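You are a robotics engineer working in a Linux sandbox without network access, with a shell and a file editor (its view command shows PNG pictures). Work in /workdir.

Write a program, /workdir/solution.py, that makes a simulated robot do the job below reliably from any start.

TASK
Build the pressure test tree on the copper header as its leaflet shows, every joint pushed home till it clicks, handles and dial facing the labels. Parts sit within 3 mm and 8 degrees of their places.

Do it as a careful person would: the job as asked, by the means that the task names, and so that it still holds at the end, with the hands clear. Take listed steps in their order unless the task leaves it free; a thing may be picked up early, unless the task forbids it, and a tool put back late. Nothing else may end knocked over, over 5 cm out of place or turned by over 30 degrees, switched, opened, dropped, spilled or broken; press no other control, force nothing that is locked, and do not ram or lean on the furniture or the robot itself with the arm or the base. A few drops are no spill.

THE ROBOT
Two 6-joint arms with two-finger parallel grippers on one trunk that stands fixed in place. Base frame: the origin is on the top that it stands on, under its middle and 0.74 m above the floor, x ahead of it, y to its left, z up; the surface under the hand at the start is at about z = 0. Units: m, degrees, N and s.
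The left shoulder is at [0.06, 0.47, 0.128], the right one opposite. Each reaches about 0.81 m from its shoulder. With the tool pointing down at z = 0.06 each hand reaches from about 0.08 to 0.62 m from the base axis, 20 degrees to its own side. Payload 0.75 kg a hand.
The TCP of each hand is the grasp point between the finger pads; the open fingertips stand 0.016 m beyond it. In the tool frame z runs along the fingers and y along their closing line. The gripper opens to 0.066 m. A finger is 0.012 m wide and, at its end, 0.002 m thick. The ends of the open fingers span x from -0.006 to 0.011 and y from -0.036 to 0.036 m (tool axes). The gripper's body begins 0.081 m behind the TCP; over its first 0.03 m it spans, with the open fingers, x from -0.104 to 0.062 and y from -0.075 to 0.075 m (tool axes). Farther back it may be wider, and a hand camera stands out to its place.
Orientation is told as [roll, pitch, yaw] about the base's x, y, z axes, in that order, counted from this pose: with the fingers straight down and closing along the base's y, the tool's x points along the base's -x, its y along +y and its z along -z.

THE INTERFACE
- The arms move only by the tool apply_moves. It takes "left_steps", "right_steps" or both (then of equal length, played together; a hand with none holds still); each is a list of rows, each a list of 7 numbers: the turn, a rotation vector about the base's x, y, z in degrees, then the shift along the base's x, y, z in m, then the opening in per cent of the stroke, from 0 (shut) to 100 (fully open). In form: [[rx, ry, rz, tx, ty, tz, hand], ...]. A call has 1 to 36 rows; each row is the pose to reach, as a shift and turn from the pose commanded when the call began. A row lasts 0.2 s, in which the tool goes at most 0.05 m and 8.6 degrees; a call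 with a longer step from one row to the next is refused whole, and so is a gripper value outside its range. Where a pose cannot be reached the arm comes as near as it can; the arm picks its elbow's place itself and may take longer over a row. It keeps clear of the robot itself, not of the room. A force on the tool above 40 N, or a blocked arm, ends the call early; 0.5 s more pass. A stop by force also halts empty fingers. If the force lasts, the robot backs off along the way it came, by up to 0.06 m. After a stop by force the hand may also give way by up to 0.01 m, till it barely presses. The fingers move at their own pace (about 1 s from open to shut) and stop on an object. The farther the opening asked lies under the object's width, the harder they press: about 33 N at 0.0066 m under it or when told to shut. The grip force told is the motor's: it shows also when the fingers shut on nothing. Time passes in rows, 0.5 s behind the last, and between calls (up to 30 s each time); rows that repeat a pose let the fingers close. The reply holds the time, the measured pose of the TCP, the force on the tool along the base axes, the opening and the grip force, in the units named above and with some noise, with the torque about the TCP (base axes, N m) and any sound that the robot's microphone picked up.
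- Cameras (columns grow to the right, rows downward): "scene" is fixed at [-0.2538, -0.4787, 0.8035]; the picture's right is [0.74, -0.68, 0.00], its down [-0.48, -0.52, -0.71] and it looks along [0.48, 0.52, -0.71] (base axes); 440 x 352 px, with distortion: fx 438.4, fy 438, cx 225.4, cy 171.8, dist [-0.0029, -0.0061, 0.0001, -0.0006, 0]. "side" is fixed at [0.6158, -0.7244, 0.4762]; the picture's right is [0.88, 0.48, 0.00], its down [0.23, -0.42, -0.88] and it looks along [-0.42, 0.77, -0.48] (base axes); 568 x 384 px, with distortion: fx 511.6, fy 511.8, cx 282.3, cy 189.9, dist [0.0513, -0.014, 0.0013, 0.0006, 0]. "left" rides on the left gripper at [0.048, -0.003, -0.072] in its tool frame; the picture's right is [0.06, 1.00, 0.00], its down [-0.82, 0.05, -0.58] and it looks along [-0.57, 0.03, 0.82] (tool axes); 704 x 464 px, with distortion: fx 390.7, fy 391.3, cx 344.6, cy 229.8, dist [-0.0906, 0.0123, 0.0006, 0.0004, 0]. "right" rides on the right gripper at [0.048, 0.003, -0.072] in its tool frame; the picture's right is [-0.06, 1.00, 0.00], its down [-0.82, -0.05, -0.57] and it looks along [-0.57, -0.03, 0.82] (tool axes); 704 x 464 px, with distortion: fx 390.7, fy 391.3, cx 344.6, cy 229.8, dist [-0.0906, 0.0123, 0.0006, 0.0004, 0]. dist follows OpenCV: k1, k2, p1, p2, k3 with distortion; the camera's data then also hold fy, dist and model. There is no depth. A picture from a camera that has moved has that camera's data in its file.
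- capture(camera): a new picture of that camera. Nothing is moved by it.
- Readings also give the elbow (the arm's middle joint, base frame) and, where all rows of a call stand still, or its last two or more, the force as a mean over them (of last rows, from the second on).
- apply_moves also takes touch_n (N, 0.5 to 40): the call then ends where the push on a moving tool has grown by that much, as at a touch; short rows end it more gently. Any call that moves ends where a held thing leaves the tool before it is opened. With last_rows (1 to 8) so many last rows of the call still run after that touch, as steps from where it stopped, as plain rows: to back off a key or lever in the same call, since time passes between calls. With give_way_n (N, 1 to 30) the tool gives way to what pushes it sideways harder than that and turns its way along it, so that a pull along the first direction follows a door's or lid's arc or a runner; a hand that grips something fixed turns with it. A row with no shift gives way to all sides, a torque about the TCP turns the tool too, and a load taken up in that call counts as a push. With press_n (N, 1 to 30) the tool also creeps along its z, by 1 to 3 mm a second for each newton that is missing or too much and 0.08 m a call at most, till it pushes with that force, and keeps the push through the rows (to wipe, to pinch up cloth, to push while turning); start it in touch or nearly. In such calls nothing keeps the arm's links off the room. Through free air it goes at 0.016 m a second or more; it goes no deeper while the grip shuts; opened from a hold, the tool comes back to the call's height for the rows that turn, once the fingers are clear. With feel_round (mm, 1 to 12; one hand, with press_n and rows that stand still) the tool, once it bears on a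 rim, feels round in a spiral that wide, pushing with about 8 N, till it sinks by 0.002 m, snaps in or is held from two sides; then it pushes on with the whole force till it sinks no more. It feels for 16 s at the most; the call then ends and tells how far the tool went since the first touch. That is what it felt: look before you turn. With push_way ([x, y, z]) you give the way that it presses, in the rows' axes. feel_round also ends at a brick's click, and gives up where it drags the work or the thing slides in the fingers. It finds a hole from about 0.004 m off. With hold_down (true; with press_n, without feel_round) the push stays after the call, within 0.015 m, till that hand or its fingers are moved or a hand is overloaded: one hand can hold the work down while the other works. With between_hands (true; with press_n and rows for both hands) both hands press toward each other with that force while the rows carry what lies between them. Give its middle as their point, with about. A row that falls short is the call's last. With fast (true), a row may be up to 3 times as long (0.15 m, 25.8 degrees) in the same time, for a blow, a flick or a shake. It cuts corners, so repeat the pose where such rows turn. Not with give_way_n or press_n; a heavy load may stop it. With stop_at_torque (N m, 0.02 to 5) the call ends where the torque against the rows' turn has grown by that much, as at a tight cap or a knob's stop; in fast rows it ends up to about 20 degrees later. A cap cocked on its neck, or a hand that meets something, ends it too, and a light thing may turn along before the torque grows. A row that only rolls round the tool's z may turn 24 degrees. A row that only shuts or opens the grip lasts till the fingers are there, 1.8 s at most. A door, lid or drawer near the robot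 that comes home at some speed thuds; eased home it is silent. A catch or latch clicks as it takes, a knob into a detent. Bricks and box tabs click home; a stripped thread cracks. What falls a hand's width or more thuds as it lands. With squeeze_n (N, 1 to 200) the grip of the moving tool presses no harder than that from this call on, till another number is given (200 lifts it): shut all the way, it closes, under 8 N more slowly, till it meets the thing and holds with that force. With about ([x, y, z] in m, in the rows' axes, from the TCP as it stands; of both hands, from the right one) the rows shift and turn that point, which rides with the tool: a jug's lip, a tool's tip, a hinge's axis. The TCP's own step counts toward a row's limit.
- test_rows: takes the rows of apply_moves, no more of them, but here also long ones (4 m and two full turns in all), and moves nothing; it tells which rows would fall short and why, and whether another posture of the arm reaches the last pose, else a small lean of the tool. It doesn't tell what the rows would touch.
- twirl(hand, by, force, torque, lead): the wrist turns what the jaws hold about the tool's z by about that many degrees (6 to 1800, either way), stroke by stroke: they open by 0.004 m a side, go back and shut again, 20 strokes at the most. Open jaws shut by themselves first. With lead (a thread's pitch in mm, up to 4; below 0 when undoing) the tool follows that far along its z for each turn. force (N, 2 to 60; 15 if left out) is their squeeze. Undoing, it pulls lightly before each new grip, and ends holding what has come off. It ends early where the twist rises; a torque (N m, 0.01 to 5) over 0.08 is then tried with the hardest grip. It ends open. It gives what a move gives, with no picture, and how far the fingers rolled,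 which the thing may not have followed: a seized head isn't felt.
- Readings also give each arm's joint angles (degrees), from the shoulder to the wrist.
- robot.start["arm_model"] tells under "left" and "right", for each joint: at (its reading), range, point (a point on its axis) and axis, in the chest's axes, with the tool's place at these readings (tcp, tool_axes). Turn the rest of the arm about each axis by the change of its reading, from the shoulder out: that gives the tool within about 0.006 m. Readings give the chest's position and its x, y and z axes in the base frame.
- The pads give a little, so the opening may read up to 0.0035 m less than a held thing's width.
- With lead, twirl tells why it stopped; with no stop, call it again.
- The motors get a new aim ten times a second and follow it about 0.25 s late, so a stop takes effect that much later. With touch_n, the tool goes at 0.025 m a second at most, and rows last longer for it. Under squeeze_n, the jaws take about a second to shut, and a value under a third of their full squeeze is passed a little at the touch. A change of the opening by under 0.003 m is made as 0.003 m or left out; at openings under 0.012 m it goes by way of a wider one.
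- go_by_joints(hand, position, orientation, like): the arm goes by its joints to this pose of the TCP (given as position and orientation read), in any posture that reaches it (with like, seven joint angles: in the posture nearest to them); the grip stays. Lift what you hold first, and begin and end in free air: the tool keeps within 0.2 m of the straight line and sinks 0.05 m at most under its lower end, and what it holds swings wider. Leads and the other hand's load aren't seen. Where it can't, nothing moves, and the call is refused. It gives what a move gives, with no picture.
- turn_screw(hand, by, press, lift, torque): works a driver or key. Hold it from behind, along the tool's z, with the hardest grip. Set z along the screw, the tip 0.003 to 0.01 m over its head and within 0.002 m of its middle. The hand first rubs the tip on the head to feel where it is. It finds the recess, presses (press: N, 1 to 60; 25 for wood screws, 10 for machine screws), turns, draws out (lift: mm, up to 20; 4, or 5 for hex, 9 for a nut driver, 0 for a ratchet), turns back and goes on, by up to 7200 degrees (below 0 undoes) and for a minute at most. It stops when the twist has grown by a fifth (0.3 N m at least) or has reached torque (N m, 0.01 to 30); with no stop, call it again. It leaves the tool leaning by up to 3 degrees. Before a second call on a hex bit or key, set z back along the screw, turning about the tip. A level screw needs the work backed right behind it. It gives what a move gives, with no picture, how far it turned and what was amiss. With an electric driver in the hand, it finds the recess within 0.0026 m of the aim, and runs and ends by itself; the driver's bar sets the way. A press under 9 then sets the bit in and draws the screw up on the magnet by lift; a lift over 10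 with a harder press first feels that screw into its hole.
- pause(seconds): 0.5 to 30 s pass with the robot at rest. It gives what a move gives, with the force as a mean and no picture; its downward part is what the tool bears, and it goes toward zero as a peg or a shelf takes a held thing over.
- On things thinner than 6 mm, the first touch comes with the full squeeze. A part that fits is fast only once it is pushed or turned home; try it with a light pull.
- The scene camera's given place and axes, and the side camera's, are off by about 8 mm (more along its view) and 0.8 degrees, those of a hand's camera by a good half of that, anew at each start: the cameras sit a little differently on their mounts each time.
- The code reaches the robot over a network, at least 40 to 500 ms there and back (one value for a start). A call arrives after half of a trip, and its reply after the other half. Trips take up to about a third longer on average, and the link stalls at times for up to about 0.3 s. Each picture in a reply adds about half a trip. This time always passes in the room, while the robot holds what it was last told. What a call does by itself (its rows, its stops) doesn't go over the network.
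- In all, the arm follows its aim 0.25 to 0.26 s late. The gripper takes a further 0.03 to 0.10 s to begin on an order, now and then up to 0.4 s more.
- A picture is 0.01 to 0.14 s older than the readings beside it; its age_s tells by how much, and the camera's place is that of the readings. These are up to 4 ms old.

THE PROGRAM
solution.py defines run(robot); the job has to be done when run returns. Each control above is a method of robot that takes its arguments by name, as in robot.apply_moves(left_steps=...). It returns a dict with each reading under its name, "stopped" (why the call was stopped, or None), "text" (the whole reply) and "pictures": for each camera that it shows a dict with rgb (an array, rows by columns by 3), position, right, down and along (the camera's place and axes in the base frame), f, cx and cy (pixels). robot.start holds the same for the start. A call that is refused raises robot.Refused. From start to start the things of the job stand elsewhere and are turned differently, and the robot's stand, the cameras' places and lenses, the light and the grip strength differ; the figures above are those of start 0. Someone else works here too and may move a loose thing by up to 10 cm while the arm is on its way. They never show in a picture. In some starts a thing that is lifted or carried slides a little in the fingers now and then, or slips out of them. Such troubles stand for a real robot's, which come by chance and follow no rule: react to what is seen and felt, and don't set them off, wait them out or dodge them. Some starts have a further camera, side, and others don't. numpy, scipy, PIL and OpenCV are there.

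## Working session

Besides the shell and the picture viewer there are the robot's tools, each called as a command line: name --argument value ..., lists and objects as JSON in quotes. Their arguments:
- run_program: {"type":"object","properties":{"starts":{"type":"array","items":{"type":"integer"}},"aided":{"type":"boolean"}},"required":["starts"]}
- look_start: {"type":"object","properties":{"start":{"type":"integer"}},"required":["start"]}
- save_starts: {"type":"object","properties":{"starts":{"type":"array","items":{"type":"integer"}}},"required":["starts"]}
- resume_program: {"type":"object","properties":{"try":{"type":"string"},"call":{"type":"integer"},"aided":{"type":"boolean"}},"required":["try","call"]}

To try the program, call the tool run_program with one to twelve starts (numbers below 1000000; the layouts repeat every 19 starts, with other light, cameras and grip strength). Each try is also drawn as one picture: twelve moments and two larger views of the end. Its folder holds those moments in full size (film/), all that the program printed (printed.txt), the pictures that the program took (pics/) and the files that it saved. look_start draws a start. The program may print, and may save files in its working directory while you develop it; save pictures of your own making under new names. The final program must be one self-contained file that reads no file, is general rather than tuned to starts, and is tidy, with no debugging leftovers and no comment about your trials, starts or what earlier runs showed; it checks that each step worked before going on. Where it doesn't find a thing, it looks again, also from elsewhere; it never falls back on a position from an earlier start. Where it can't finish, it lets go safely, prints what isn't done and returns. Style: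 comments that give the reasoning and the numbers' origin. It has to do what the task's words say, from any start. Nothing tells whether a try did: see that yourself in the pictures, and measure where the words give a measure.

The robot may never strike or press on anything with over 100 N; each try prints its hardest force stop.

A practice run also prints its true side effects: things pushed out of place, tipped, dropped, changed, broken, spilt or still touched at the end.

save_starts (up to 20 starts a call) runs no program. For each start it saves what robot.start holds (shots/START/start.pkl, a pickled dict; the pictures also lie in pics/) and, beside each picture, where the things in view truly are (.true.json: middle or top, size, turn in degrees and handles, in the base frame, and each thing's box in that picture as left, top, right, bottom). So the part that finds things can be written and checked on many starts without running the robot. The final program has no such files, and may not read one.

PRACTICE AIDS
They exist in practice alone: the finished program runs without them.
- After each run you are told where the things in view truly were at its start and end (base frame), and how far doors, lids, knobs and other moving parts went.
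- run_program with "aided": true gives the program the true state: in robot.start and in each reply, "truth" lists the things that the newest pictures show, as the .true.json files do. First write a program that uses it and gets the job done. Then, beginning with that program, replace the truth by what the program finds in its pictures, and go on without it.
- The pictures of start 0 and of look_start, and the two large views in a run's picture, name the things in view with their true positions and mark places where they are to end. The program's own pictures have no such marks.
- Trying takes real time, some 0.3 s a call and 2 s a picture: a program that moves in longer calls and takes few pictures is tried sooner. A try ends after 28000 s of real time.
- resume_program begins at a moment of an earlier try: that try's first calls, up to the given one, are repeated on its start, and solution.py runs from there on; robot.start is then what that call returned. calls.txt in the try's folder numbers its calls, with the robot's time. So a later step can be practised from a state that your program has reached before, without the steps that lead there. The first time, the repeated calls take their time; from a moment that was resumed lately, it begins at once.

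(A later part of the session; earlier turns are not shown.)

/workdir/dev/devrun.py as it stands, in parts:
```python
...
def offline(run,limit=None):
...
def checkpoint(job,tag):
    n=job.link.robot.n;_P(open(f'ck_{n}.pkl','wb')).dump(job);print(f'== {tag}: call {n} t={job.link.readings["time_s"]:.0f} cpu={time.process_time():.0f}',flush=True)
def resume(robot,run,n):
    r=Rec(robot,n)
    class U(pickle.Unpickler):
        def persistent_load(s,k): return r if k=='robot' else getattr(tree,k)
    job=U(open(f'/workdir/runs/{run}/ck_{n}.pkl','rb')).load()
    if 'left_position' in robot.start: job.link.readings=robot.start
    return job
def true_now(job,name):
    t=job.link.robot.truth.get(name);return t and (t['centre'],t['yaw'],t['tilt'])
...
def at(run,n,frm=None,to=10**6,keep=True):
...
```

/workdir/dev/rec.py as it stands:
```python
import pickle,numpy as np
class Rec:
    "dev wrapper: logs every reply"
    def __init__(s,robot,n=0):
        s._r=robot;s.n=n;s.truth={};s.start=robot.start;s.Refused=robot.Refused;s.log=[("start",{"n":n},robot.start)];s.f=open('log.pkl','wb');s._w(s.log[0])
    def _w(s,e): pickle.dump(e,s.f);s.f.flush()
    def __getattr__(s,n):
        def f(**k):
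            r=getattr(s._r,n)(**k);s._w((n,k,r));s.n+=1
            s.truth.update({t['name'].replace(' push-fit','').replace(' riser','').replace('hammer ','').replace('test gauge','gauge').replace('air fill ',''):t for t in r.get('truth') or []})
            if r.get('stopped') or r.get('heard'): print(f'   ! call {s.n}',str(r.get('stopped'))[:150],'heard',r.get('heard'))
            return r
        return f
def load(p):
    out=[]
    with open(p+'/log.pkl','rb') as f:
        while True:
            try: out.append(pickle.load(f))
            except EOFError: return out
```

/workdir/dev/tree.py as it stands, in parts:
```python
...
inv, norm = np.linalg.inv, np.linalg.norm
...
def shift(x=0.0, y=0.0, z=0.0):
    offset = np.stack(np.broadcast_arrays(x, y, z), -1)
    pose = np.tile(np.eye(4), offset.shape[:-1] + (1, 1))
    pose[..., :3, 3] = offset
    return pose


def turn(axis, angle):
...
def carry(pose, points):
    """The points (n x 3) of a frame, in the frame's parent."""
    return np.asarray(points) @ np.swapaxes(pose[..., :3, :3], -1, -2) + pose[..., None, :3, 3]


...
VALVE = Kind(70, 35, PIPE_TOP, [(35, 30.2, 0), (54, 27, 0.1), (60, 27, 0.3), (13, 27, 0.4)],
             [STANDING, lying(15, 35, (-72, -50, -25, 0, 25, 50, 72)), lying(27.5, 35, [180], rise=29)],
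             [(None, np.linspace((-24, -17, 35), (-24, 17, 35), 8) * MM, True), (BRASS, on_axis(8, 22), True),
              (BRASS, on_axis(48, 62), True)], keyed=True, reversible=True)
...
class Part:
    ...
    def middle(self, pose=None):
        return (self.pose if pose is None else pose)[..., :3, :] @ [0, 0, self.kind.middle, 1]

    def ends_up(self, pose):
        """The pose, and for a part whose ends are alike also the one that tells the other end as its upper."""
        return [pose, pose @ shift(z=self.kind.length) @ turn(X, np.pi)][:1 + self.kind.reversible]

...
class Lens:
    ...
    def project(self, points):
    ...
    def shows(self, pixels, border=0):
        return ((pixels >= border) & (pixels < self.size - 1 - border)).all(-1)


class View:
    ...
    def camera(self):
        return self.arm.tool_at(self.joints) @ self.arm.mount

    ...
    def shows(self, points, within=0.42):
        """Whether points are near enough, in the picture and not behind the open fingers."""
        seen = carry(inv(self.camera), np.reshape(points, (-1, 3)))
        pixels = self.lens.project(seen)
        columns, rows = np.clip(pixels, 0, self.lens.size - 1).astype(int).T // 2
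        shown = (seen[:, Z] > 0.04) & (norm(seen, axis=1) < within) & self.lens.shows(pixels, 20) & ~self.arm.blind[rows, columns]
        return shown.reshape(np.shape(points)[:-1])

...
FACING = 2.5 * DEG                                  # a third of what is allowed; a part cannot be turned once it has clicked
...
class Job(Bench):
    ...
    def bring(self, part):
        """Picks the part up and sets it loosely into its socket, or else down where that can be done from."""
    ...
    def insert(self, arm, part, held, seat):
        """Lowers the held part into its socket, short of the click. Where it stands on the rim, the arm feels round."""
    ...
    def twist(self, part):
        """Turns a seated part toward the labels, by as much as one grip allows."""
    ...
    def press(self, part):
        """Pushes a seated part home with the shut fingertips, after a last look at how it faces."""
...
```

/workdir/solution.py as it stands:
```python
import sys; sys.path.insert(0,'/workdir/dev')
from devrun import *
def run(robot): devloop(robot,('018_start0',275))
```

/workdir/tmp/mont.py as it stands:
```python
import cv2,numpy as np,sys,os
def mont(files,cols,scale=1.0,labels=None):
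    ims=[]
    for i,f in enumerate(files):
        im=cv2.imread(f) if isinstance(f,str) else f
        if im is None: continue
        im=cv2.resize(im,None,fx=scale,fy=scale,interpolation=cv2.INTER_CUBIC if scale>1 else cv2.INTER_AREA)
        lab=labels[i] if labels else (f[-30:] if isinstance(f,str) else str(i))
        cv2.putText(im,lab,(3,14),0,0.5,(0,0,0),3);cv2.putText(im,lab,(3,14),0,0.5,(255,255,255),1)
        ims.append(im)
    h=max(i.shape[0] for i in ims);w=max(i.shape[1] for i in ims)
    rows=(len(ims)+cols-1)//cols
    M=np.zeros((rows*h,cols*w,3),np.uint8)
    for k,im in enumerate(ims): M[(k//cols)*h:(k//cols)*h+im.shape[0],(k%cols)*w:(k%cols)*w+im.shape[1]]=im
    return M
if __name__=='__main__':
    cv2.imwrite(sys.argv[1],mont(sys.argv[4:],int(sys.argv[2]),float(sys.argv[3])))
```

```bash
cd /workdir; head -50 runs/019_start0/printed.txt | cut -c1-220; ls runs/019_start0/pics | grep png | tr '\n' ' '
```

```text
== search red valve: call 275 t=543 cpu=0
   truth ([0.172, 0.08, 0.022], -179.0, 120) seated False home False
== bring red valve: call 285 t=570 cpu=1
pick red valve left 0.18 [3.6 2.0 52.9] 60.00 [85.6 21.5 102.3 -27.7 63.7 -149.5]
sight blue valve [-0.2 0.1 4.3 -3.4 0.5 -0.3] 0.69 285 0.78
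sight red valve [-0.1 0.6 0.2 0.1 0.7 -0.8] 0.61 247 0.89
sight blue valve [-0.3 -0.2 0.5 -0.7 0.5 0.2] 0.57 222 0.72
sight red valve [0.1 0.5 0.9 -1.7 -0.4 0.3] 0.34 165 0.64
   truth ([0.172, 0.08, 0.022], -179.0, 120) seated False home False
== search red valve: call 295 t=601 cpu=6
   truth ([0.172, 0.08, 0.022], -179.0, 120) seated False home False
== bring red valve: call 305 t=626 cpu=7
pick red valve left 0.18 [3.5 2.0 52.9] 60.00 [85.6 21.2 102.7 -27.9 63.2 -149.5]
sight blue valve [1.1 0.3 0.2 0.1 -0.6 -0.0] 0.71 287 0.78
sight red valve [0.3 0.3 0.2 -0.0 0.8 -1.2] 0.63 249 0.91
sight blue valve [0.0 -0.0 0.2 -0.1 0.1 0.5] 0.52 224 0.70
sight red valve [0.2 -0.5 -1.0 1.2 -1.3 0.3] 0.39 171 0.70
at grasp [0.1 0.1 -0.1 1.2 -0.1 -4.4] [-0.3 0.3 0.7]
grip 30.70 27.00
   truth ([0.174, 0.069, 0.022], -178.0, 90) seated False home False
== bring red valve: call 321 t=665 cpu=11
pick red valve left 0.18 [3.6 2.0 52.9] 60.00 [85.5 21.4 102.6 -28.0 63.1 -150.5]
sight blue valve [0.0 0.0 -0.2 -0.1 -0.2 -0.5] 0.74 286 0.78
sight red valve [1.6 -1.7 -3.0 2.9 -3.9 0.5] 0.42 247 0.89
sight blue valve [-0.2 -0.1 0.2 0.1 0.1 0.2] 0.54 209 0.69
sight red valve [1.0 1.1 1.4 -0.8 2.4 -1.1] 0.21 180 0.90
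   truth ([0.174, 0.069, 0.022], -178.0, 90) seated False home False
== search red valve: call 330 t=682 cpu=15
   truth ([0.174, 0.069, 0.022], -178.0, 90) seated False home False
== bring red valve: call 342 t=705 cpu=19
pick red valve left 1.47 [2.1 0.0 38.7] 75.00 [74.7 30.6 86.1 -1.7 79.9 -8.9]
sight red valve [-0.2 -0.2 0.0 -0.4 0.3 -0.7] 0.99 161 0.90
sight red valve [-0.3 0.4 -0.0 -0.1 -0.1 0.3] 0.75 170 0.93
at grasp [0.2 -0.1 -0.1 0.2 1.4 -4.2] [0.1 -1.2 0.4]
grip 25.80 30.20
in hand [0.1 0.3 -0.4 0.1 0.5 -1.1] 0.47
in hand [-0.8 -2.1 0.5 -0.9 0.7 2.1] 0.31
   truth ([0.164, 0.04, 0.022], 90.0, 120) seated False home False
== bring red valve: call 371 t=770 cpu=29
pick red valve left 0.19 [0.9 0.6 58.1] 60.00 [76.9 11.6 117.5 4.0 26.3 -86.2]
sight red valve [-0.4 0.7 0.4 -0.5 1.3 -3.1] 0.75 186 0.95
sight red valve [-0.1 0.4 -0.5 -0.6 -0.1 0.4] 0.64 131 0.91
at grasp [-0.4 0.0 -0.2 0.3 -2.7 0.3] [-0.8 -0.2 0.9]
grip 26.40 27.00
in hand [-1.0 2.5 -1.0 0.9 0.3 0.1] 0.64
in hand [0.6 -1.1 1.4 -0.7 0.9 0.9] 0.44
support [0.0 0.0 0.0 0.0 0.0 0.0] 0.00 0
over rim [-0.1 -0.0 -0.1 0.7 -0.5 19.0] [-0.1 0.6 -0.8]
entered [-0.1 -0.3 0.2 0.3 -0.9 13.0] [1.4 -0.6 0.9]
down [-0.1 -0.3 0.1 -0.3 -1.1 1.2] [1.2 -1.8 3.3]
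318_left.png 320_left.png 322_left.png 327_right.png 331_left.png 337_left.png 341_left.png 343_left.png 346_right.png 348_right.png 353_left.png 358_left.png 369_left.png 374_left.png 378_left.png 380_left.png 382_left.png 385_left.png 387_left.png 390_left.png 396_left.png 407_left.png 409_left.png 421_left.png 426_left.png 437_left.png 439_left.png 451_left.png 453_left.png 480_left.png 505_left.png 533_left.png 560_left.png 585_left.png 590_left.png 601_left.png 603_left.png 631_left.png 633_left.png 638_left.png 648_left.png 650_left.png 676_left.png 703_left.png 730_left.png 755_left.png 780_left.png 806_left.png 832_left.png 
```

```bash
cd /workdir; sed -n 51,125p runs/019_start0/printed.txt | cut -c1-200; P=runs/019_start0/pics; python tmp/mont.py tmp/m.png 3 0.62 $P/{331,337,358,374,396,407,409,437,439,451,453,505}_left.png
```

```text
sight red valve [-0.0 0.2 0.4 -0.9 0.0 -4.0] 0.57 162 0.82
socket -0.85 0.03 -2.29 0.39
   truth ([0.293, 0.085, 0.132], 90.0, 180) seated True home False
== press red valve: call 403 t=824 cpu=36
sight red valve [0.0 -0.1 -0.0 -0.1 -0.3 -1.6] 0.75 212 0.62
socket -0.92 -0.26 -3.89 0.36
over top [-0.2 -0.0 0.1 -1.8 0.2 1.0] [2.1 -4.2 1.6]
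pushed False [[0.0, -2.0, 1.0, -0.8], [-1.0, 1.0, 1.0, -2.8], [0.0, -0.0, 7.0, -9.1], [-2.0, 2.0, 14.0, -9.1], [-1.0, 1.0, 22.0, -9.2], [1.0, -0.0, 29.0, -9.2], [0.0, 2.0, 38.0, -9.2]] [0.3 -0.3 -0.2 
   truth ([0.293, 0.085, 0.132], 89.0, 180) seated True home False
== press red valve: call 428 t=866 cpu=36
sight red valve [-0.1 -0.0 -0.5 0.3 0.5 -0.4] 0.76 213 0.63
socket -0.66 0.24 -4.25 -0.13
over top [0.2 0.2 0.1 0.3 0.2 -0.8] [2.2 -2.9 1.3]
   ! call 449 stopped in row 3 (left hand): the force on the tool passed its limit at 40 N (the readings are from after the stop); the commanded pose is now the mea heard None
pushed False [[-1.0, 2.0, -0.0, -1.8], [-1.0, 1.0, 5.0, -6.6], [1.0, -0.0, 15.0, -6.7], [-1.0, 2.0, 20.0, -6.7], [2.0, -3.0, 31.0, -6.8], [0.0, -0.0, 2.0, -6.8]] [0.4 -0.1 0.2 -0.4 1.2 -6.8]
   truth ([0.293, 0.085, 0.132], 90.0, 180) seated True home False
== press red valve: call 452 t=902 cpu=36
sight red valve [-0.0 0.0 0.3 -0.2 0.1 -0.2] 0.72 210 0.63
socket -0.82 0.35 -4.46 0.15
over top [0.0 0.2 0.3 0.0 0.6 2.7] [2.6 -4.9 0.7]
pushed False [[-1.0, 2.0, -0.0, -3.0], [-0.0, 0.0, 2.0, -5.4], [-1.0, 2.0, 8.0, -9.9], [0.0, -2.0, 18.0, -10.0], [-2.0, 3.0, 21.0, -10.0], [0.0, -1.0, 30.0, -10.1], [0.0, -2.0, 40.0, -10.1]] [-0.3 -0.
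   truth ([0.293, 0.086, 0.132], 88.0, 180) seated True home False
== press red valve: call 479 t=942 cpu=36
sight red valve [0.0 -0.0 -1.3 -0.1 -0.1 0.2] 0.74 214 0.64
socket -0.93 0.23 -4.27 -1.18
over top [0.2 0.1 -0.0 -0.3 -0.3 1.7] [3.2 -3.9 0.5]
pushed False [[1.0, -1.0, 1.0, -2.7], [1.0, -1.0, 2.0, -6.5], [-0.0, 0.0, 12.0, -9.0], [-1.0, 2.0, 15.0, -9.0], [1.0, -1.0, 24.0, -9.1], [-1.0, 1.0, 29.0, -9.1], [-1.0, -0.0, 38.0, -9.1]] [-0.7 -0.4 -
   truth ([0.293, 0.086, 0.132], 87.0, 180) seated True home False
== press red valve: call 505 t=981 cpu=37
sight red valve [-0.0 -0.1 -1.4 0.4 -0.1 -0.2] 0.74 212 0.62
socket -0.53 0.13 -4.46 -2.60
over top [0.1 0.0 -0.1 -0.1 -0.8 2.8] [1.4 -3.2 1.9]
pushed False [[2.0, -3.0, 1.0, -4.0], [1.0, -1.0, 2.0, -5.6], [0.0, -1.0, 2.0, -8.6], [2.0, -2.0, 15.0, -9.9], [-1.0, 1.0, 18.0, -9.9], [-1.0, 2.0, 23.0, -10.0], [0.0, -2.0, 38.0, -10.1]] [-0.5 -0.2 0
   truth ([0.293, 0.085, 0.132], 89.0, 180) seated True home False
== twist red valve: call 530 t=1018 cpu=37
twist red valve left 0.18 2.60 [-1.0 -0.5 58.1] 60.00
sight red valve [0.1 -0.3 1.8 -0.1 0.8 -3.9] 0.74 160 0.93
socket -0.11 0.78 -2.24 -0.78
sight red valve [0.0 0.3 -0.4 -0.2 -0.2 0.1] 0.81 166 0.87
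socket -0.29 0.54 -2.13 -1.19
at grasp [-0.3 -0.2 0.1 1.4 0.4 3.1] [-0.3 0.0 -0.1]
grip 24.90 27.00
twisted [-0.5 -0.1 -0.5 -0.3 0.6 1.3] [1.2 3.0 -1.2]
sight red valve [-0.2 -0.3 -0.5 0.5 -0.0 -0.1] 0.81 180 0.94
socket 0.23 0.54 -2.26 -0.53
   truth ([0.293, 0.085, 0.132], 89.0, 180) seated True home False
== press red valve: call 548 t=1048 cpu=39
sight red valve [0.0 0.2 0.3 -0.8 -0.4 -2.0] 0.77 207 0.63
socket -0.59 0.12 -4.25 -0.21
over top [0.1 -0.1 -0.2 -0.3 0.4 2.0] [2.7 -4.1 1.0]
pushed False [[2.0, -2.0, 2.0, -3.6], [1.0, 0.0, 3.0, -5.0], [-1.0, 0.0, 11.0, -8.2], [0.0, 0.0, 18.0, -9.4], [-1.0, 1.0, 25.0, -9.4], [2.0, -2.0, 36.0, -9.4], [-1.0, 1.0, 39.0, -9.4]] [-0.8 -0.6 0.0 
   truth ([0.293, 0.086, 0.132], 85.0, 180) seated True home False
== press red valve: call 574 t=1092 cpu=39
sight red valve [-0.0 -0.3 -4.3 0.7 0.1 -0.7] 0.76 182 0.64
socket 0.09 0.20 -5.00 -4.48
   truth ([0.293, 0.086, 0.132], 85.0, 180) seated True home False
== twist red valve: call 577 t=1095 cpu=39
twist red valve left 0.18 4.48 [-1.0 -0.5 58.1] 60.00
sight red valve [0.1 -0.3 0.3 0.1 0.8 -4.0] 0.78 171 0.92
socket 0.08 0.76 -2.32 -4.22
sight red valve [0.1 0.4 -0.4 -0.6 -0.2 0.1] 0.82 167 0.87
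socket -0.53 0.54 -2.21 -4.64
at grasp [-0.2 -0.0 -0.2 1.6 0.8 1.1] [0.5 -0.3 -1.5]
grip 25.20 27.00
twisted [-0.2 -0.3 -0.4 -1.0 -0.2 3.8] [0.6 4.2 -1.3]
sight red valve [-0.1 -0.4 1.6 0.5 -0.1 0.1] 0.77 174 0.92
socket -0.02 0.46 -2.12 1.62
   truth ([0.293, 0.085, 0.132], 91.0, 180) seated True home False
== press red valve: call 594 t=1123 cpu=41
sight red valve [-0.1 0.3 0.1 -0.8 -0.5 -1.4] 0.74 216 0.65
socket -0.77 -0.09 -3.54 1.70
over top [-0.1 0.0 -0.2 0.8 0.2 3.0] [2.5 -3.7 0.9]
pushed False [[2.0, -4.0, 0.0, -0.2], [1.0, -2.0, 1.0, -0.5], [2.0, -1.0, 11.0, -1.2], [-1.0, -0.0, 18.0, -1.5], [1.0, -0.0, 25.0, -1.8], [-0.0, 1.0, 30.0, -1.7], [0.0, -1.0, 39.0, -2.2]] [-1.8 -1.9 0
   ! call 616 stopped in row 2 (left hand): the force on the tool passed its limit at 44 N (the readings are from after the stop); the commanded pose is now the mea heard None
   truth ([0.294, 0.085, 0.132], 91.0, 180) seated True home False
```

View /workdir/tmp/m.png

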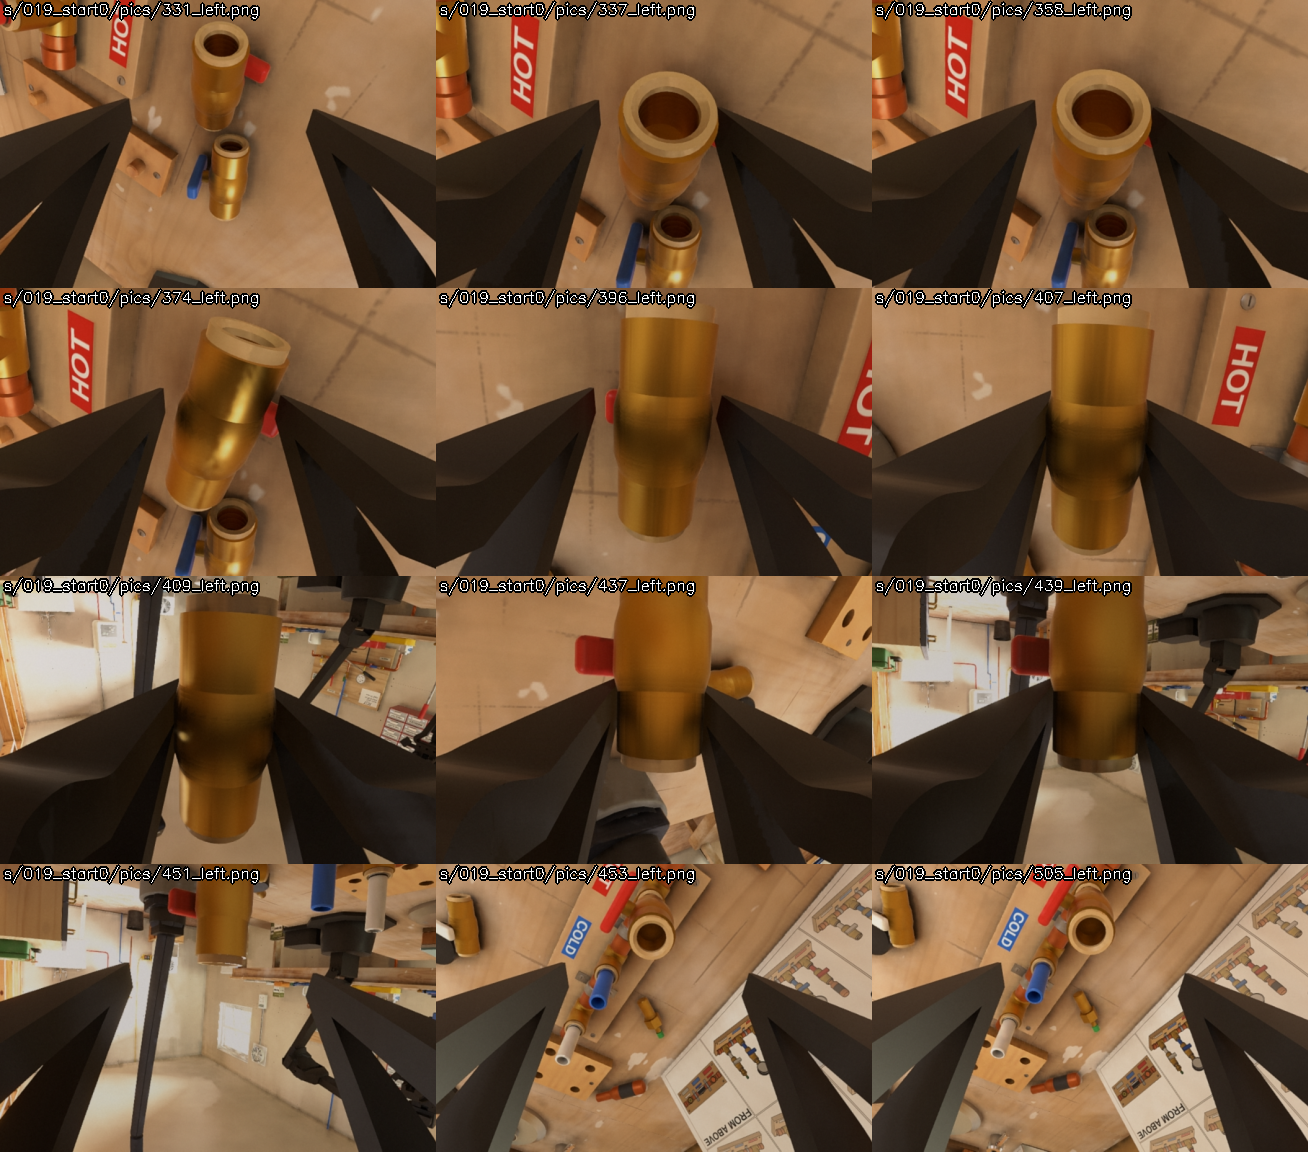

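```bash
cd /workdir; grep -c heard runs/019_start0/printed.txt; grep "heard" runs/019_start0/printed.txt | grep -v "heard None"; ls runs; ls tmp | tr '\n' ' '; ls runs/006*/ runs/006_start0/pics | head -120 | tr '\n' ' '; cat runs/006_start0/solution.py | head -60
```

```text
4
002_start18
003_start1
004_start1
005_start0
005_start1
006_start0
006_start1
006_start2
006_start5
007_start12
007_start3
007_start7
007_start8
008_start0
009_start0
010_start0
011_start0
012_start0
013_start0
014_start0
015_start0
016_start0
016_start8
017_start20
017_start21
017_start22
017_start23
017_start24
017_start25
017_start26
017_start28
017_start29
017_start30
017_start31
017_start33
018_start0
019_start0
V0.pkl a.png a1.py a2.py all1.sh colours.pkl det_006_start0.pkl det_007_start12.pkl det_007_start8.pkl ed.py fs.py fs2.py g0.pkl learn.py m.png m1.png m2.png mont.py mos.py o1.txt o2.txt parts0.pkl t1.py t2.py t3.py t4.py t5.py t6.py t7.py t8.py runs/006_start0/: calls.txt film film.png log.pkl pics printed.txt solution.py  runs/006_start0/pics: 000_left.json 000_left.png 000_right.json 000_right.png 000_scene.json 000_scene.png 000_side.json 000_side.png 007_left.json 007_left.png 011_left.json 011_left.png 014_left.json 014_left.png 018_left.json 018_left.png 022_left.json 022_left.png 026_left.json 026_left.png 032_right.json 032_right.png 035_right.json 035_right.png 039_right.json 039_right.png 043_right.json 043_right.png 046_right.json 046_right.png 050_right.json 050_right.png 057_right.json 057_right.png 062_right.json 062_right.png 067_right.json 067_right.png 072_right.json 072_right.png 077_left.json 077_left.png 080_left.json 080_left.png 084_left.json 084_left.png 088_left.json 088_left.png 091_left.json 091_left.png 095_left.json 095_left.png 099_left.json 099_left.png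 105_right.json 105_right.png 109_right.json 109_right.png 112_right.json 112_right.png 116_right.json 116_right.png 119_right.json 119_right.png 125_left.json 125_left.png 129_left.json 129_left.png 132_left.json 132_left.png 136_left.json 136_left.png 139_left.json 139_left.png 143_left.json 143_left.png 146_left.json 146_left.png 152_right.json 152_right.png 155_right.json 155_right.png 159_right.json 159_right.png 162_right.json 162_right.png 165_right.json 165_right.png 169_right.json 169_right.png 172_right.json 172_right.png 178_right.json 178_right.png 181_right.json 181_right.png 185_right.json 185_right.png 188_right.json 188_right.png 191_right.json 191_right.png 195_right.json 195_right.png 198_right.json 198_right.png 204_right.json 204_right.png 207_right.json 207_right.png import sys; sys.path.insert(0,'/workdir/dev')
from kin import *
from rec import Rec
def run(robot):
    robot=Rec(robot)
    tr={t['name']:t for t in robot.start['truth']}
    hy=tr['red riser pipe']['centre'][1]+0.192
    park={'left':tool([.30,.47,.25],0,0,0),'right':tool([.30,-.47,.25],0,0,0)}
    def go(h,M):
        s=[k for k in ik(h,M) if k[4]>0]
        if not s: print('no ik');return
        try:
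            return robot.go_by_joints(hand=h,position=[float(v) for v in M[:3,3]],orientation=[float(v) for v in ori_of(M)],like=like(s[0]))
        except robot.Refused as e: print('refused',e)
    def cap(h): robot.pause(seconds=.5);robot.capture(camera=h)
    for h in ('right','left'): r=go(h,park[h])
    for h,sg in (('left',1),('right',-1)):
        go(h,tool([.2,.2*sg,.15],0,-20,0))
        for o in (100,70,40,20,0,100):
            robot.apply_moves(**{h+'_steps':[[0,0,0,0,0,0,o]]*3});cap(h)
        go(h,park[h])
    if hy>.01: return
    # gripper seen by the other hand
    for yaw in (0,-90,90):
        go('left',tool([.25,.1,.25],yaw,0,0))
        go('right',tool([.25,-.12,.30],90,60,0));cap('right')
    go('left',park['left'])
    go('right',tool([.45,-.085+tr['pressure test tree leaflet']['centre'][1]-.07,.115],0,25,0));cap('right')
    go('right',park['right'])
    for n,t in tr.items():
        if not any(k in n for k in ('valve','gauge','nipple','arrestor')): continue
        c=np.array(t['centre']);h='left' if c[1]>0 else 'right'
        for az,tilt,flip in ((0,-15,0),(60,-15,0),(-60,-15,0),(0,15,0),(50,15,0),(-50,15,0),(0,10,1)):
            if c[0]>.38 and az==0 and tilt>0: continue
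            if go(h,tool([c[0],c[1],.10],az,tilt,flip)): cap(h)
        go(h,tool([c[0]-.03,c[1],.2],0,0,0));go(h,park[h])
```

```bash
cd /workdir; cat > tmp/a3.py <<'E'
import sys; sys.path[:0]=['/workdir/dev','/workdir/tmp']
from devrun import *
from mont import mont
import glob
# crops of valves, rotated so that the true +z end points up
out=[]
for run in ['016_start0','016_start8']+[f'017_start{i}' for i in (20,21,22,23,24,25)]:
    job,views,truth=offline(run)
    fx,bounds,poses=pickle.load(open(f'runs/{run}/found.pkl','rb'))
    for p,pose in list(zip(job.parts,poses))[3:6]:
        t=truth[p.name];print(run,p.name,t['yaw'],t['tilt'],'axis head',round(np.degrees(np.arctan2(pose[1,2],pose[0,2]))),'elev',round(np.degrees(np.arcsin(pose[2,2]))),'handle up',round(-pose[2,0],2))
E
export OMP_NUM_THREADS=1; python tmp/a3.py; python - <<'E'
import cv2
im=cv2.imread('/workdir/runs/006_start0/pics/072_right.png');cv2.imwrite('/workdir/tmp/m.png',cv2.resize(im,None,fx=2.2,fy=2.2,interpolation=cv2.INTER_CUBIC))
E
```

```text
016_start0 red valve 128.0 90 axis head 38 elev 0 handle up 0.27
016_start0 blue valve 13.0 90 axis head -78 elev 0 handle up 0.28
016_start0 white valve -158.0 90 axis head 111 elev 0 handle up 0.86
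016_start8 red valve 9.0 90 axis head 100 elev 0 handle up 0.98
016_start8 blue valve -146.0 90 axis head 124 elev 0 handle up 0.83
016_start8 white valve 71.0 90 axis head -18 elev 0 handle up 0.27
017_start20 red valve -36.0 90 axis head -127 elev 0 handle up 0.26
017_start20 blue valve 10.0 90 axis head -80 elev 0 handle up 0.84
017_start20 white valve -173.0 90 axis head -83 elev 0 handle up 0.28
017_start21 red valve -164.0 90 axis head 107 elev -1 handle up 0.71
017_start21 blue valve 138.0 90 axis head 48 elev 0 handle up 0.82
017_start21 white valve -169.0 90 axis head 102 elev 0 handle up 0.83
017_start22 red valve 124.0 90 axis head 35 elev 0 handle up 0.68
017_start22 blue valve -63.0 90 axis head -153 elev 0 handle up 0.56
017_start22 white valve 158.0 90 axis head 69 elev 0 handle up 0.83
017_start23 red valve -7.0 90 axis head 83 elev 0 handle up 0.26
017_start23 blue valve -90.0 101 axis head -54 elev -11 handle up 0.14
017_start23 white valve 2.0 90 axis head 92 elev 0 handle up 0.26
017_start24 red valve 86.0 90 axis head -3 elev 0 handle up 0.83
017_start24 blue valve -25.0 90 axis head 65 elev -1 handle up 0.28
017_start24 white valve -110.0 90 axis head 159 elev 0 handle up 0.83
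017_start25 red valve 54.0 90 axis head -35 elev 1 handle up 0.83
017_start25 blue valve 122.0 90 axis head 32 elev 0 handle up 0.83
017_start25 white valve 179.0 90 axis head 90 elev 1 handle up 0.82
```

View /workdir/tmp/m.png

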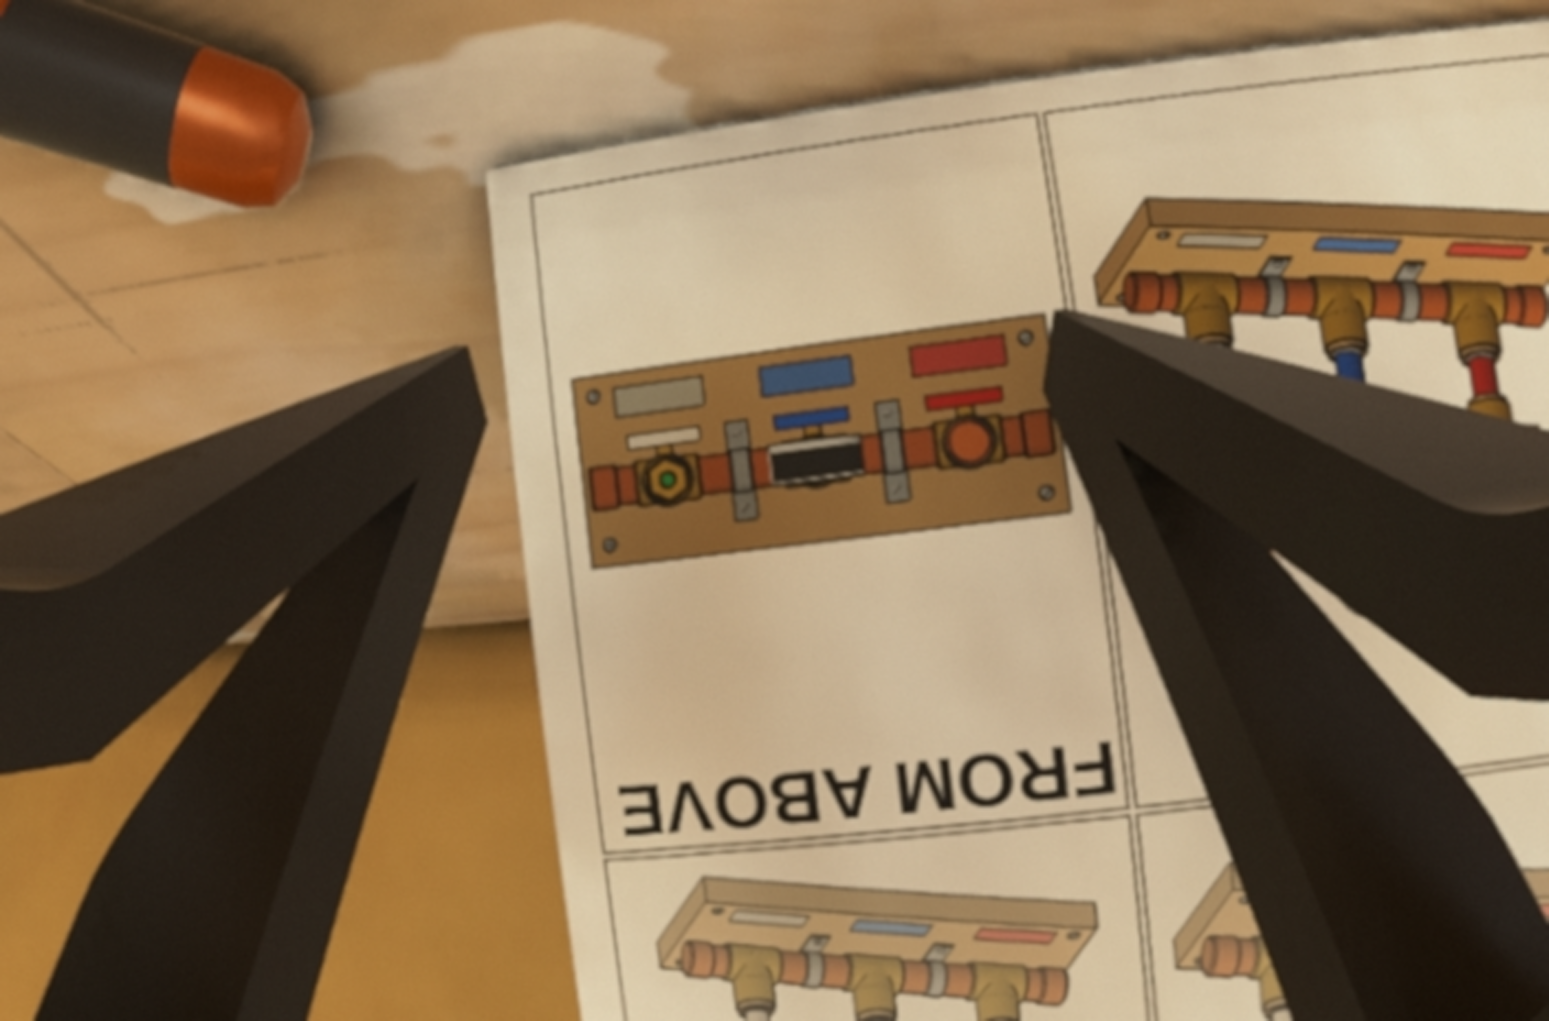

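```bash
cd /workdir; cat > tmp/a3.py <<'E'
import sys; sys.path[:0]=['/workdir/dev','/workdir/tmp']
from devrun import *
from mont import mont
out=[]
for run in ['016_start0','016_start8']+[f'017_start{i}' for i in (20,21,22,24,25,26,28,29,30)]:
    job,views,truth=offline(run)
    fx,bounds,poses=pickle.load(open(f'runs/{run}/found.pkl','rb'))
    for p,pose in list(zip(job.parts,poses))[3:6]:
        t=truth[p.name]
        if t['tilt']!=90: continue
        if np.cos(np.radians(t['yaw']+90)-np.arctan2(pose[1,2],pose[0,2]))<0: pose=p.ends_up(pose)[1]
        m=p.middle(pose)
        for v in views:
            d=v.camera[:3,3]-m
            if v.shows(m) and abs(d@pose[:3,2])/norm(d)<.25:
                e=d/norm(d);r=np.cross(pose[:3,2],e);r/=norm(r)
                a,b=np.meshgrid(np.linspace(-.032,.032,160),np.linspace(.042,-.042,210))
                P=m+a[...,None]*r+b[...,None]*pose[:3,2]
                uv=v.lens.project(carry(inv(v.camera),P)).astype('f4')
                out.append((norm(d),cv2.remap(v.rgb[:,:,::-1].copy(),uv,None,cv2.INTER_CUBIC)))
out.sort(key=lambda x:x[0]);print(len(out),[round(o[0],2) for o in out[:36]])
cv2.imwrite('tmp/m.png',mont([o[1] for o in out[:36]],9,1))
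E
export OMP_NUM_THREADS=1; python tmp/a3.py
```

```text
121 [np.float64(0.23), np.float64(0.23), np.float64(0.23), np.float64(0.24), np.float64(0.25), np.float64(0.25), np.float64(0.25), np.float64(0.25), np.float64(0.25), np.float64(0.26), np.float64(0.26), np.float64(0.26), np.float64(0.26), np.float64(0.27), np.float64(0.27), np.float64(0.27), np.float64(0.27), np.float64(0.27), np.float64(0.27), np.float64(0.27), np.float64(0.28), np.float64(0.28), np.float64(0.28), np.float64(0.28), np.float64(0.28), np.float64(0.28), np.float64(0.29), np.float64(0.29), np.float64(0.29), np.float64(0.29), np.float64(0.29), np.float64(0.29), np.float64(0.29), np.float64(0.29), np.float64(0.29), np.float64(0.29)]
```

View /workdir/tmp/m.png

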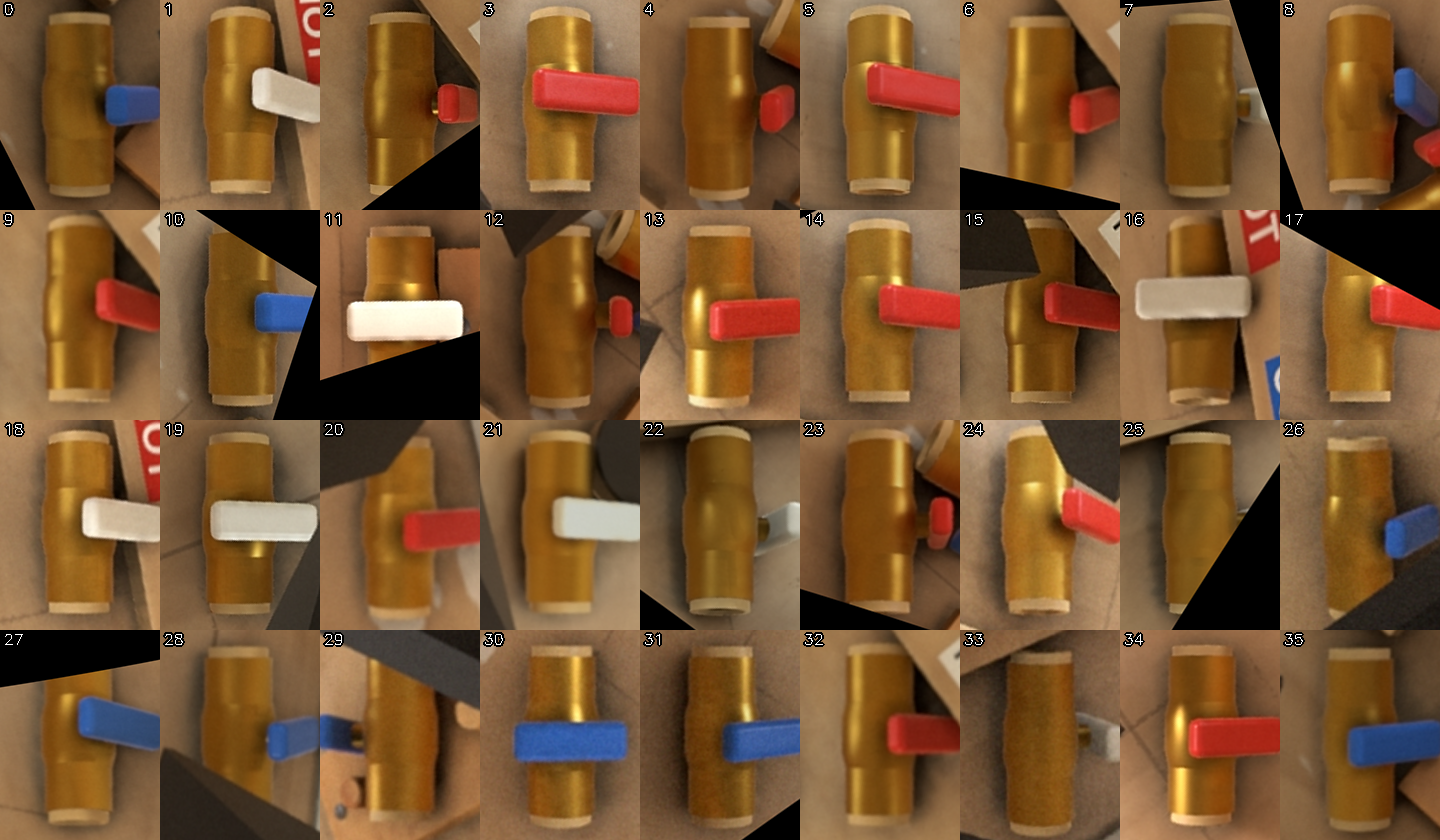

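```bash
cd /workdir; cat > solution.py <<'E'
import sys; sys.path.insert(0,'/workdir/dev')
from devrun import *
def run(robot):
    job=resume(robot,'018_start0',255)
    VALVE.reversible=False
    for p,yaw in ((job.parts[4],18),(job.parts[5],-158)):
        if np.cos(np.radians(yaw+90)-np.arctan2(p.pose[1,2],p.pose[0,2]))<0: p.pose=p.pose@shift(z=.07)@turn(X,np.pi)
        for _ in range(4):
            if p.pose is None or p.home: break
            checkpoint(job,p.name)
            try: job.bring(p) if not p.seated else job.twist(p) if abs(job.yaw(p))>FACING else job.press(p)
            except Stuck as e: print(e)
            print(true_now(job,p.name))
    checkpoint(job,'end')
E
```

```text
(no output)
```

resume_program --try "018_start0" --call 255 --aided true

```text
start 0: the program ran to its end; ended at 634 s after 61 calls; force stops 0; side effects: none; picture: runs/020_start0/film.png
truly, at the start (base frame, m): red riser pipe middle [0.29, -0.192, 0.036], turned -90.0 degrees; red push-fit valve middle [0.185, 0.131, 0.017], turned 128.0 degrees; hammer arrestor middle [0.436, -0.226, 0.013], turned -33.0 degrees; blue riser pipe middle [0.22, -0.192, 0.036], turned -90.0 degrees; blue push-fit valve middle [0.146, 0.156, 0.017], turned 13.0 degrees; test gauge middle [0.09, -0.117, 0.011], turned 146.0 degrees; white riser pipe middle [0.36, -0.192, 0.036], turned -90.0 degrees; white push-fit valve middle [0.124, -0.061, 0.021], turned -158.0 degrees; air fill nipple middle [0.394, -0.055, 0.011], turned 58.0 degrees; pressure test tree leaflet middle [0.566, 0.058, 0.133], turned -88.0 degrees; shower trim plate middle [0.285, -0.48, 0.017], turned -90.0 degrees; shower lever middle [0.43, -0.488, 0.018], turned 180.0 degrees
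truly, at the end (base frame, m): red riser pipe middle [0.3, 0.085, 0.083], turned -85.0 degrees; red push-fit valve middle [0.193, 0.135, 0.017], turned 83.0 degrees; hammer arrestor middle [0.436, -0.226, 0.013], turned -33.0 degrees; blue riser pipe middle [0.3, 0.0, 0.083], turned -61.0 degrees; blue push-fit valve middle [0.061, 0.136, 0.017], turned 53.0 degrees; test gauge middle [0.09, -0.118, 0.011], turned 146.0 degrees; white riser pipe middle [0.3, -0.085, 0.083], turned -75.0 degrees; white push-fit valve middle [0.11, 0.05, 0.017], turned 148.0 degrees; air fill nipple middle [0.394, -0.055, 0.011], turned 58.0 degrees; shower trim plate middle [0.285, -0.48, 0.017], turned -90.0 degrees; shower lever middle [0.43, -0.488, 0.018], turned 180.0 degrees; pressure test tree leaflet middle [0.566, 0.058, 0.133], turned -88.0 degrees; shower valve leaflet middle [0.589, -0.72, 0.133], turned -90.0 degrees
== blue valve: call 255 t=509 cpu=1
pick blue valve left 0.62 [-2.0 7.3 52.9] 75.00 [73.7 -2.5 138.7 3.2 29.9 -1.2]
sight red valve [0.1 0.2 -0.2 0.2 0.3 -0.2] 0.89 139 0.87
sight blue valve [0.3 -0.2 -0.4 -0.2 -0.4 -0.6] 0.70 281 0.90
sight blue valve [-0.1 -0.1 0.1 -0.2 -0.1 0.6] 0.47 216 0.83
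at grasp [0.3 0.1 0.0 -1.0 0.1 -2.3] [0.7 1.2 0.2]
grip 25.50 27.00
in hand [-0.1 0.2 -1.1 -0.5 1.7 0.2] 0.34
   ! call 274 stopped in row 5 (left hand): the held thing left the tool; the commanded pose is now the measured one heard None
([0.061, 0.136, 0.017], 53.0, 90)
== blue valve: call 282 t=561 cpu=6
pick blue valve left 0.44 [-2.3 7.2 52.9] 75.00 [75.8 32.1 84.2 13.1 75.9 -134.8]
sight blue valve [0.0 -0.0 0.0 0.0 0.0 -0.0] 0.00 269 0.00
([0.061, 0.136, 0.017], 53.0, 90)
== white valve: call 285 t=566 cpu=8
pick white valve left 0.66 [-6.0 3.6 16.0] 90.00 [82.3 38.4 72.1 1.8 70.9 17.3]
sight gauge [0.4 0.4 0.1 -0.4 0.4 -0.8] 0.57 95 0.39
sight white valve [0.1 0.1 0.0 0.2 -0.1 -0.8] 0.69 242 0.90
sight white valve [-0.3 -0.1 0.0 -0.1 0.1 0.0] 0.51 185 0.80
at grasp [0.2 -0.1 -0.0 -0.5 0.7 -5.0] [-0.9 3.5 0.1]
grip 24.10 27.00
in hand [1.2 1.0 -0.5 -1.6 0.7 -0.8] 0.35
in hand [-0.3 -2.3 0.6 -2.1 0.2 2.2] 0.33
([0.11, 0.05, 0.017], 148.0, 90)
== white valve: call 313 t=629 cpu=14
pick white valve left 0.56 [-5.3 4.5 57.0] 90.00 [76.8 33.7 81.3 13.0 77.1 -43.4]
sight white valve [-0.1 0.1 -0.2 2.4 -0.3 -0.4] 0.07 155 0.09
([0.11, 0.05, 0.017], 148.0, 90)
== end: call 316 t=634 cpu=15
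```

```bash
cd /workdir; cat runs/020_start0/printed.txt | cut -c1-260
```

```text
== blue valve: call 255 t=509 cpu=1
pick blue valve left 0.62 [-2.0 7.3 52.9] 75.00 [73.7 -2.5 138.7 3.2 29.9 -1.2]
sight red valve [0.1 0.2 -0.2 0.2 0.3 -0.2] 0.89 139 0.87
sight blue valve [0.3 -0.2 -0.4 -0.2 -0.4 -0.6] 0.70 281 0.90
sight blue valve [-0.1 -0.1 0.1 -0.2 -0.1 0.6] 0.47 216 0.83
at grasp [0.3 0.1 0.0 -1.0 0.1 -2.3] [0.7 1.2 0.2]
grip 25.50 27.00
in hand [-0.1 0.2 -1.1 -0.5 1.7 0.2] 0.34
   ! call 274 stopped in row 5 (left hand): the held thing left the tool; the commanded pose is now the measured one heard None
([0.061, 0.136, 0.017], 53.0, 90)
== blue valve: call 282 t=561 cpu=6
pick blue valve left 0.44 [-2.3 7.2 52.9] 75.00 [75.8 32.1 84.2 13.1 75.9 -134.8]
sight blue valve [0.0 -0.0 0.0 0.0 0.0 -0.0] 0.00 269 0.00
([0.061, 0.136, 0.017], 53.0, 90)
== white valve: call 285 t=566 cpu=8
pick white valve left 0.66 [-6.0 3.6 16.0] 90.00 [82.3 38.4 72.1 1.8 70.9 17.3]
sight gauge [0.4 0.4 0.1 -0.4 0.4 -0.8] 0.57 95 0.39
sight white valve [0.1 0.1 0.0 0.2 -0.1 -0.8] 0.69 242 0.90
sight white valve [-0.3 -0.1 0.0 -0.1 0.1 0.0] 0.51 185 0.80
at grasp [0.2 -0.1 -0.0 -0.5 0.7 -5.0] [-0.9 3.5 0.1]
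grip 24.10 27.00
in hand [1.2 1.0 -0.5 -1.6 0.7 -0.8] 0.35
in hand [-0.3 -2.3 0.6 -2.1 0.2 2.2] 0.33
([0.11, 0.05, 0.017], 148.0, 90)
== white valve: call 313 t=629 cpu=14
pick white valve left 0.56 [-5.3 4.5 57.0] 90.00 [76.8 33.7 81.3 13.0 77.1 -43.4]
sight white valve [-0.1 0.1 -0.2 2.4 -0.3 -0.4] 0.07 155 0.09
([0.11, 0.05, 0.017], 148.0, 90)
== end: call 316 t=634 cpu=15
```

```bash
cd /workdir; cat > tmp/a4.py <<'E'
import sys; sys.path[:0]=['/workdir/dev','/workdir/tmp']
from devrun import *
from mont import mont
job,views,truth=at('020_start0',255)
ims=[]
for v in views:
    print(v.call,v.arm.hand)
    ims.append(v.rgb[:,:,::-1].copy())
cv2.imwrite('tmp/m.png',mont(ims,3,.62,[str(v.call) for v in views]))
E
export OMP_NUM_THREADS=1; python tmp/a4.py
```

```text
258 left
263 left
273 left
285 left
287 left
293 left
303 left
305 left
316 left
```

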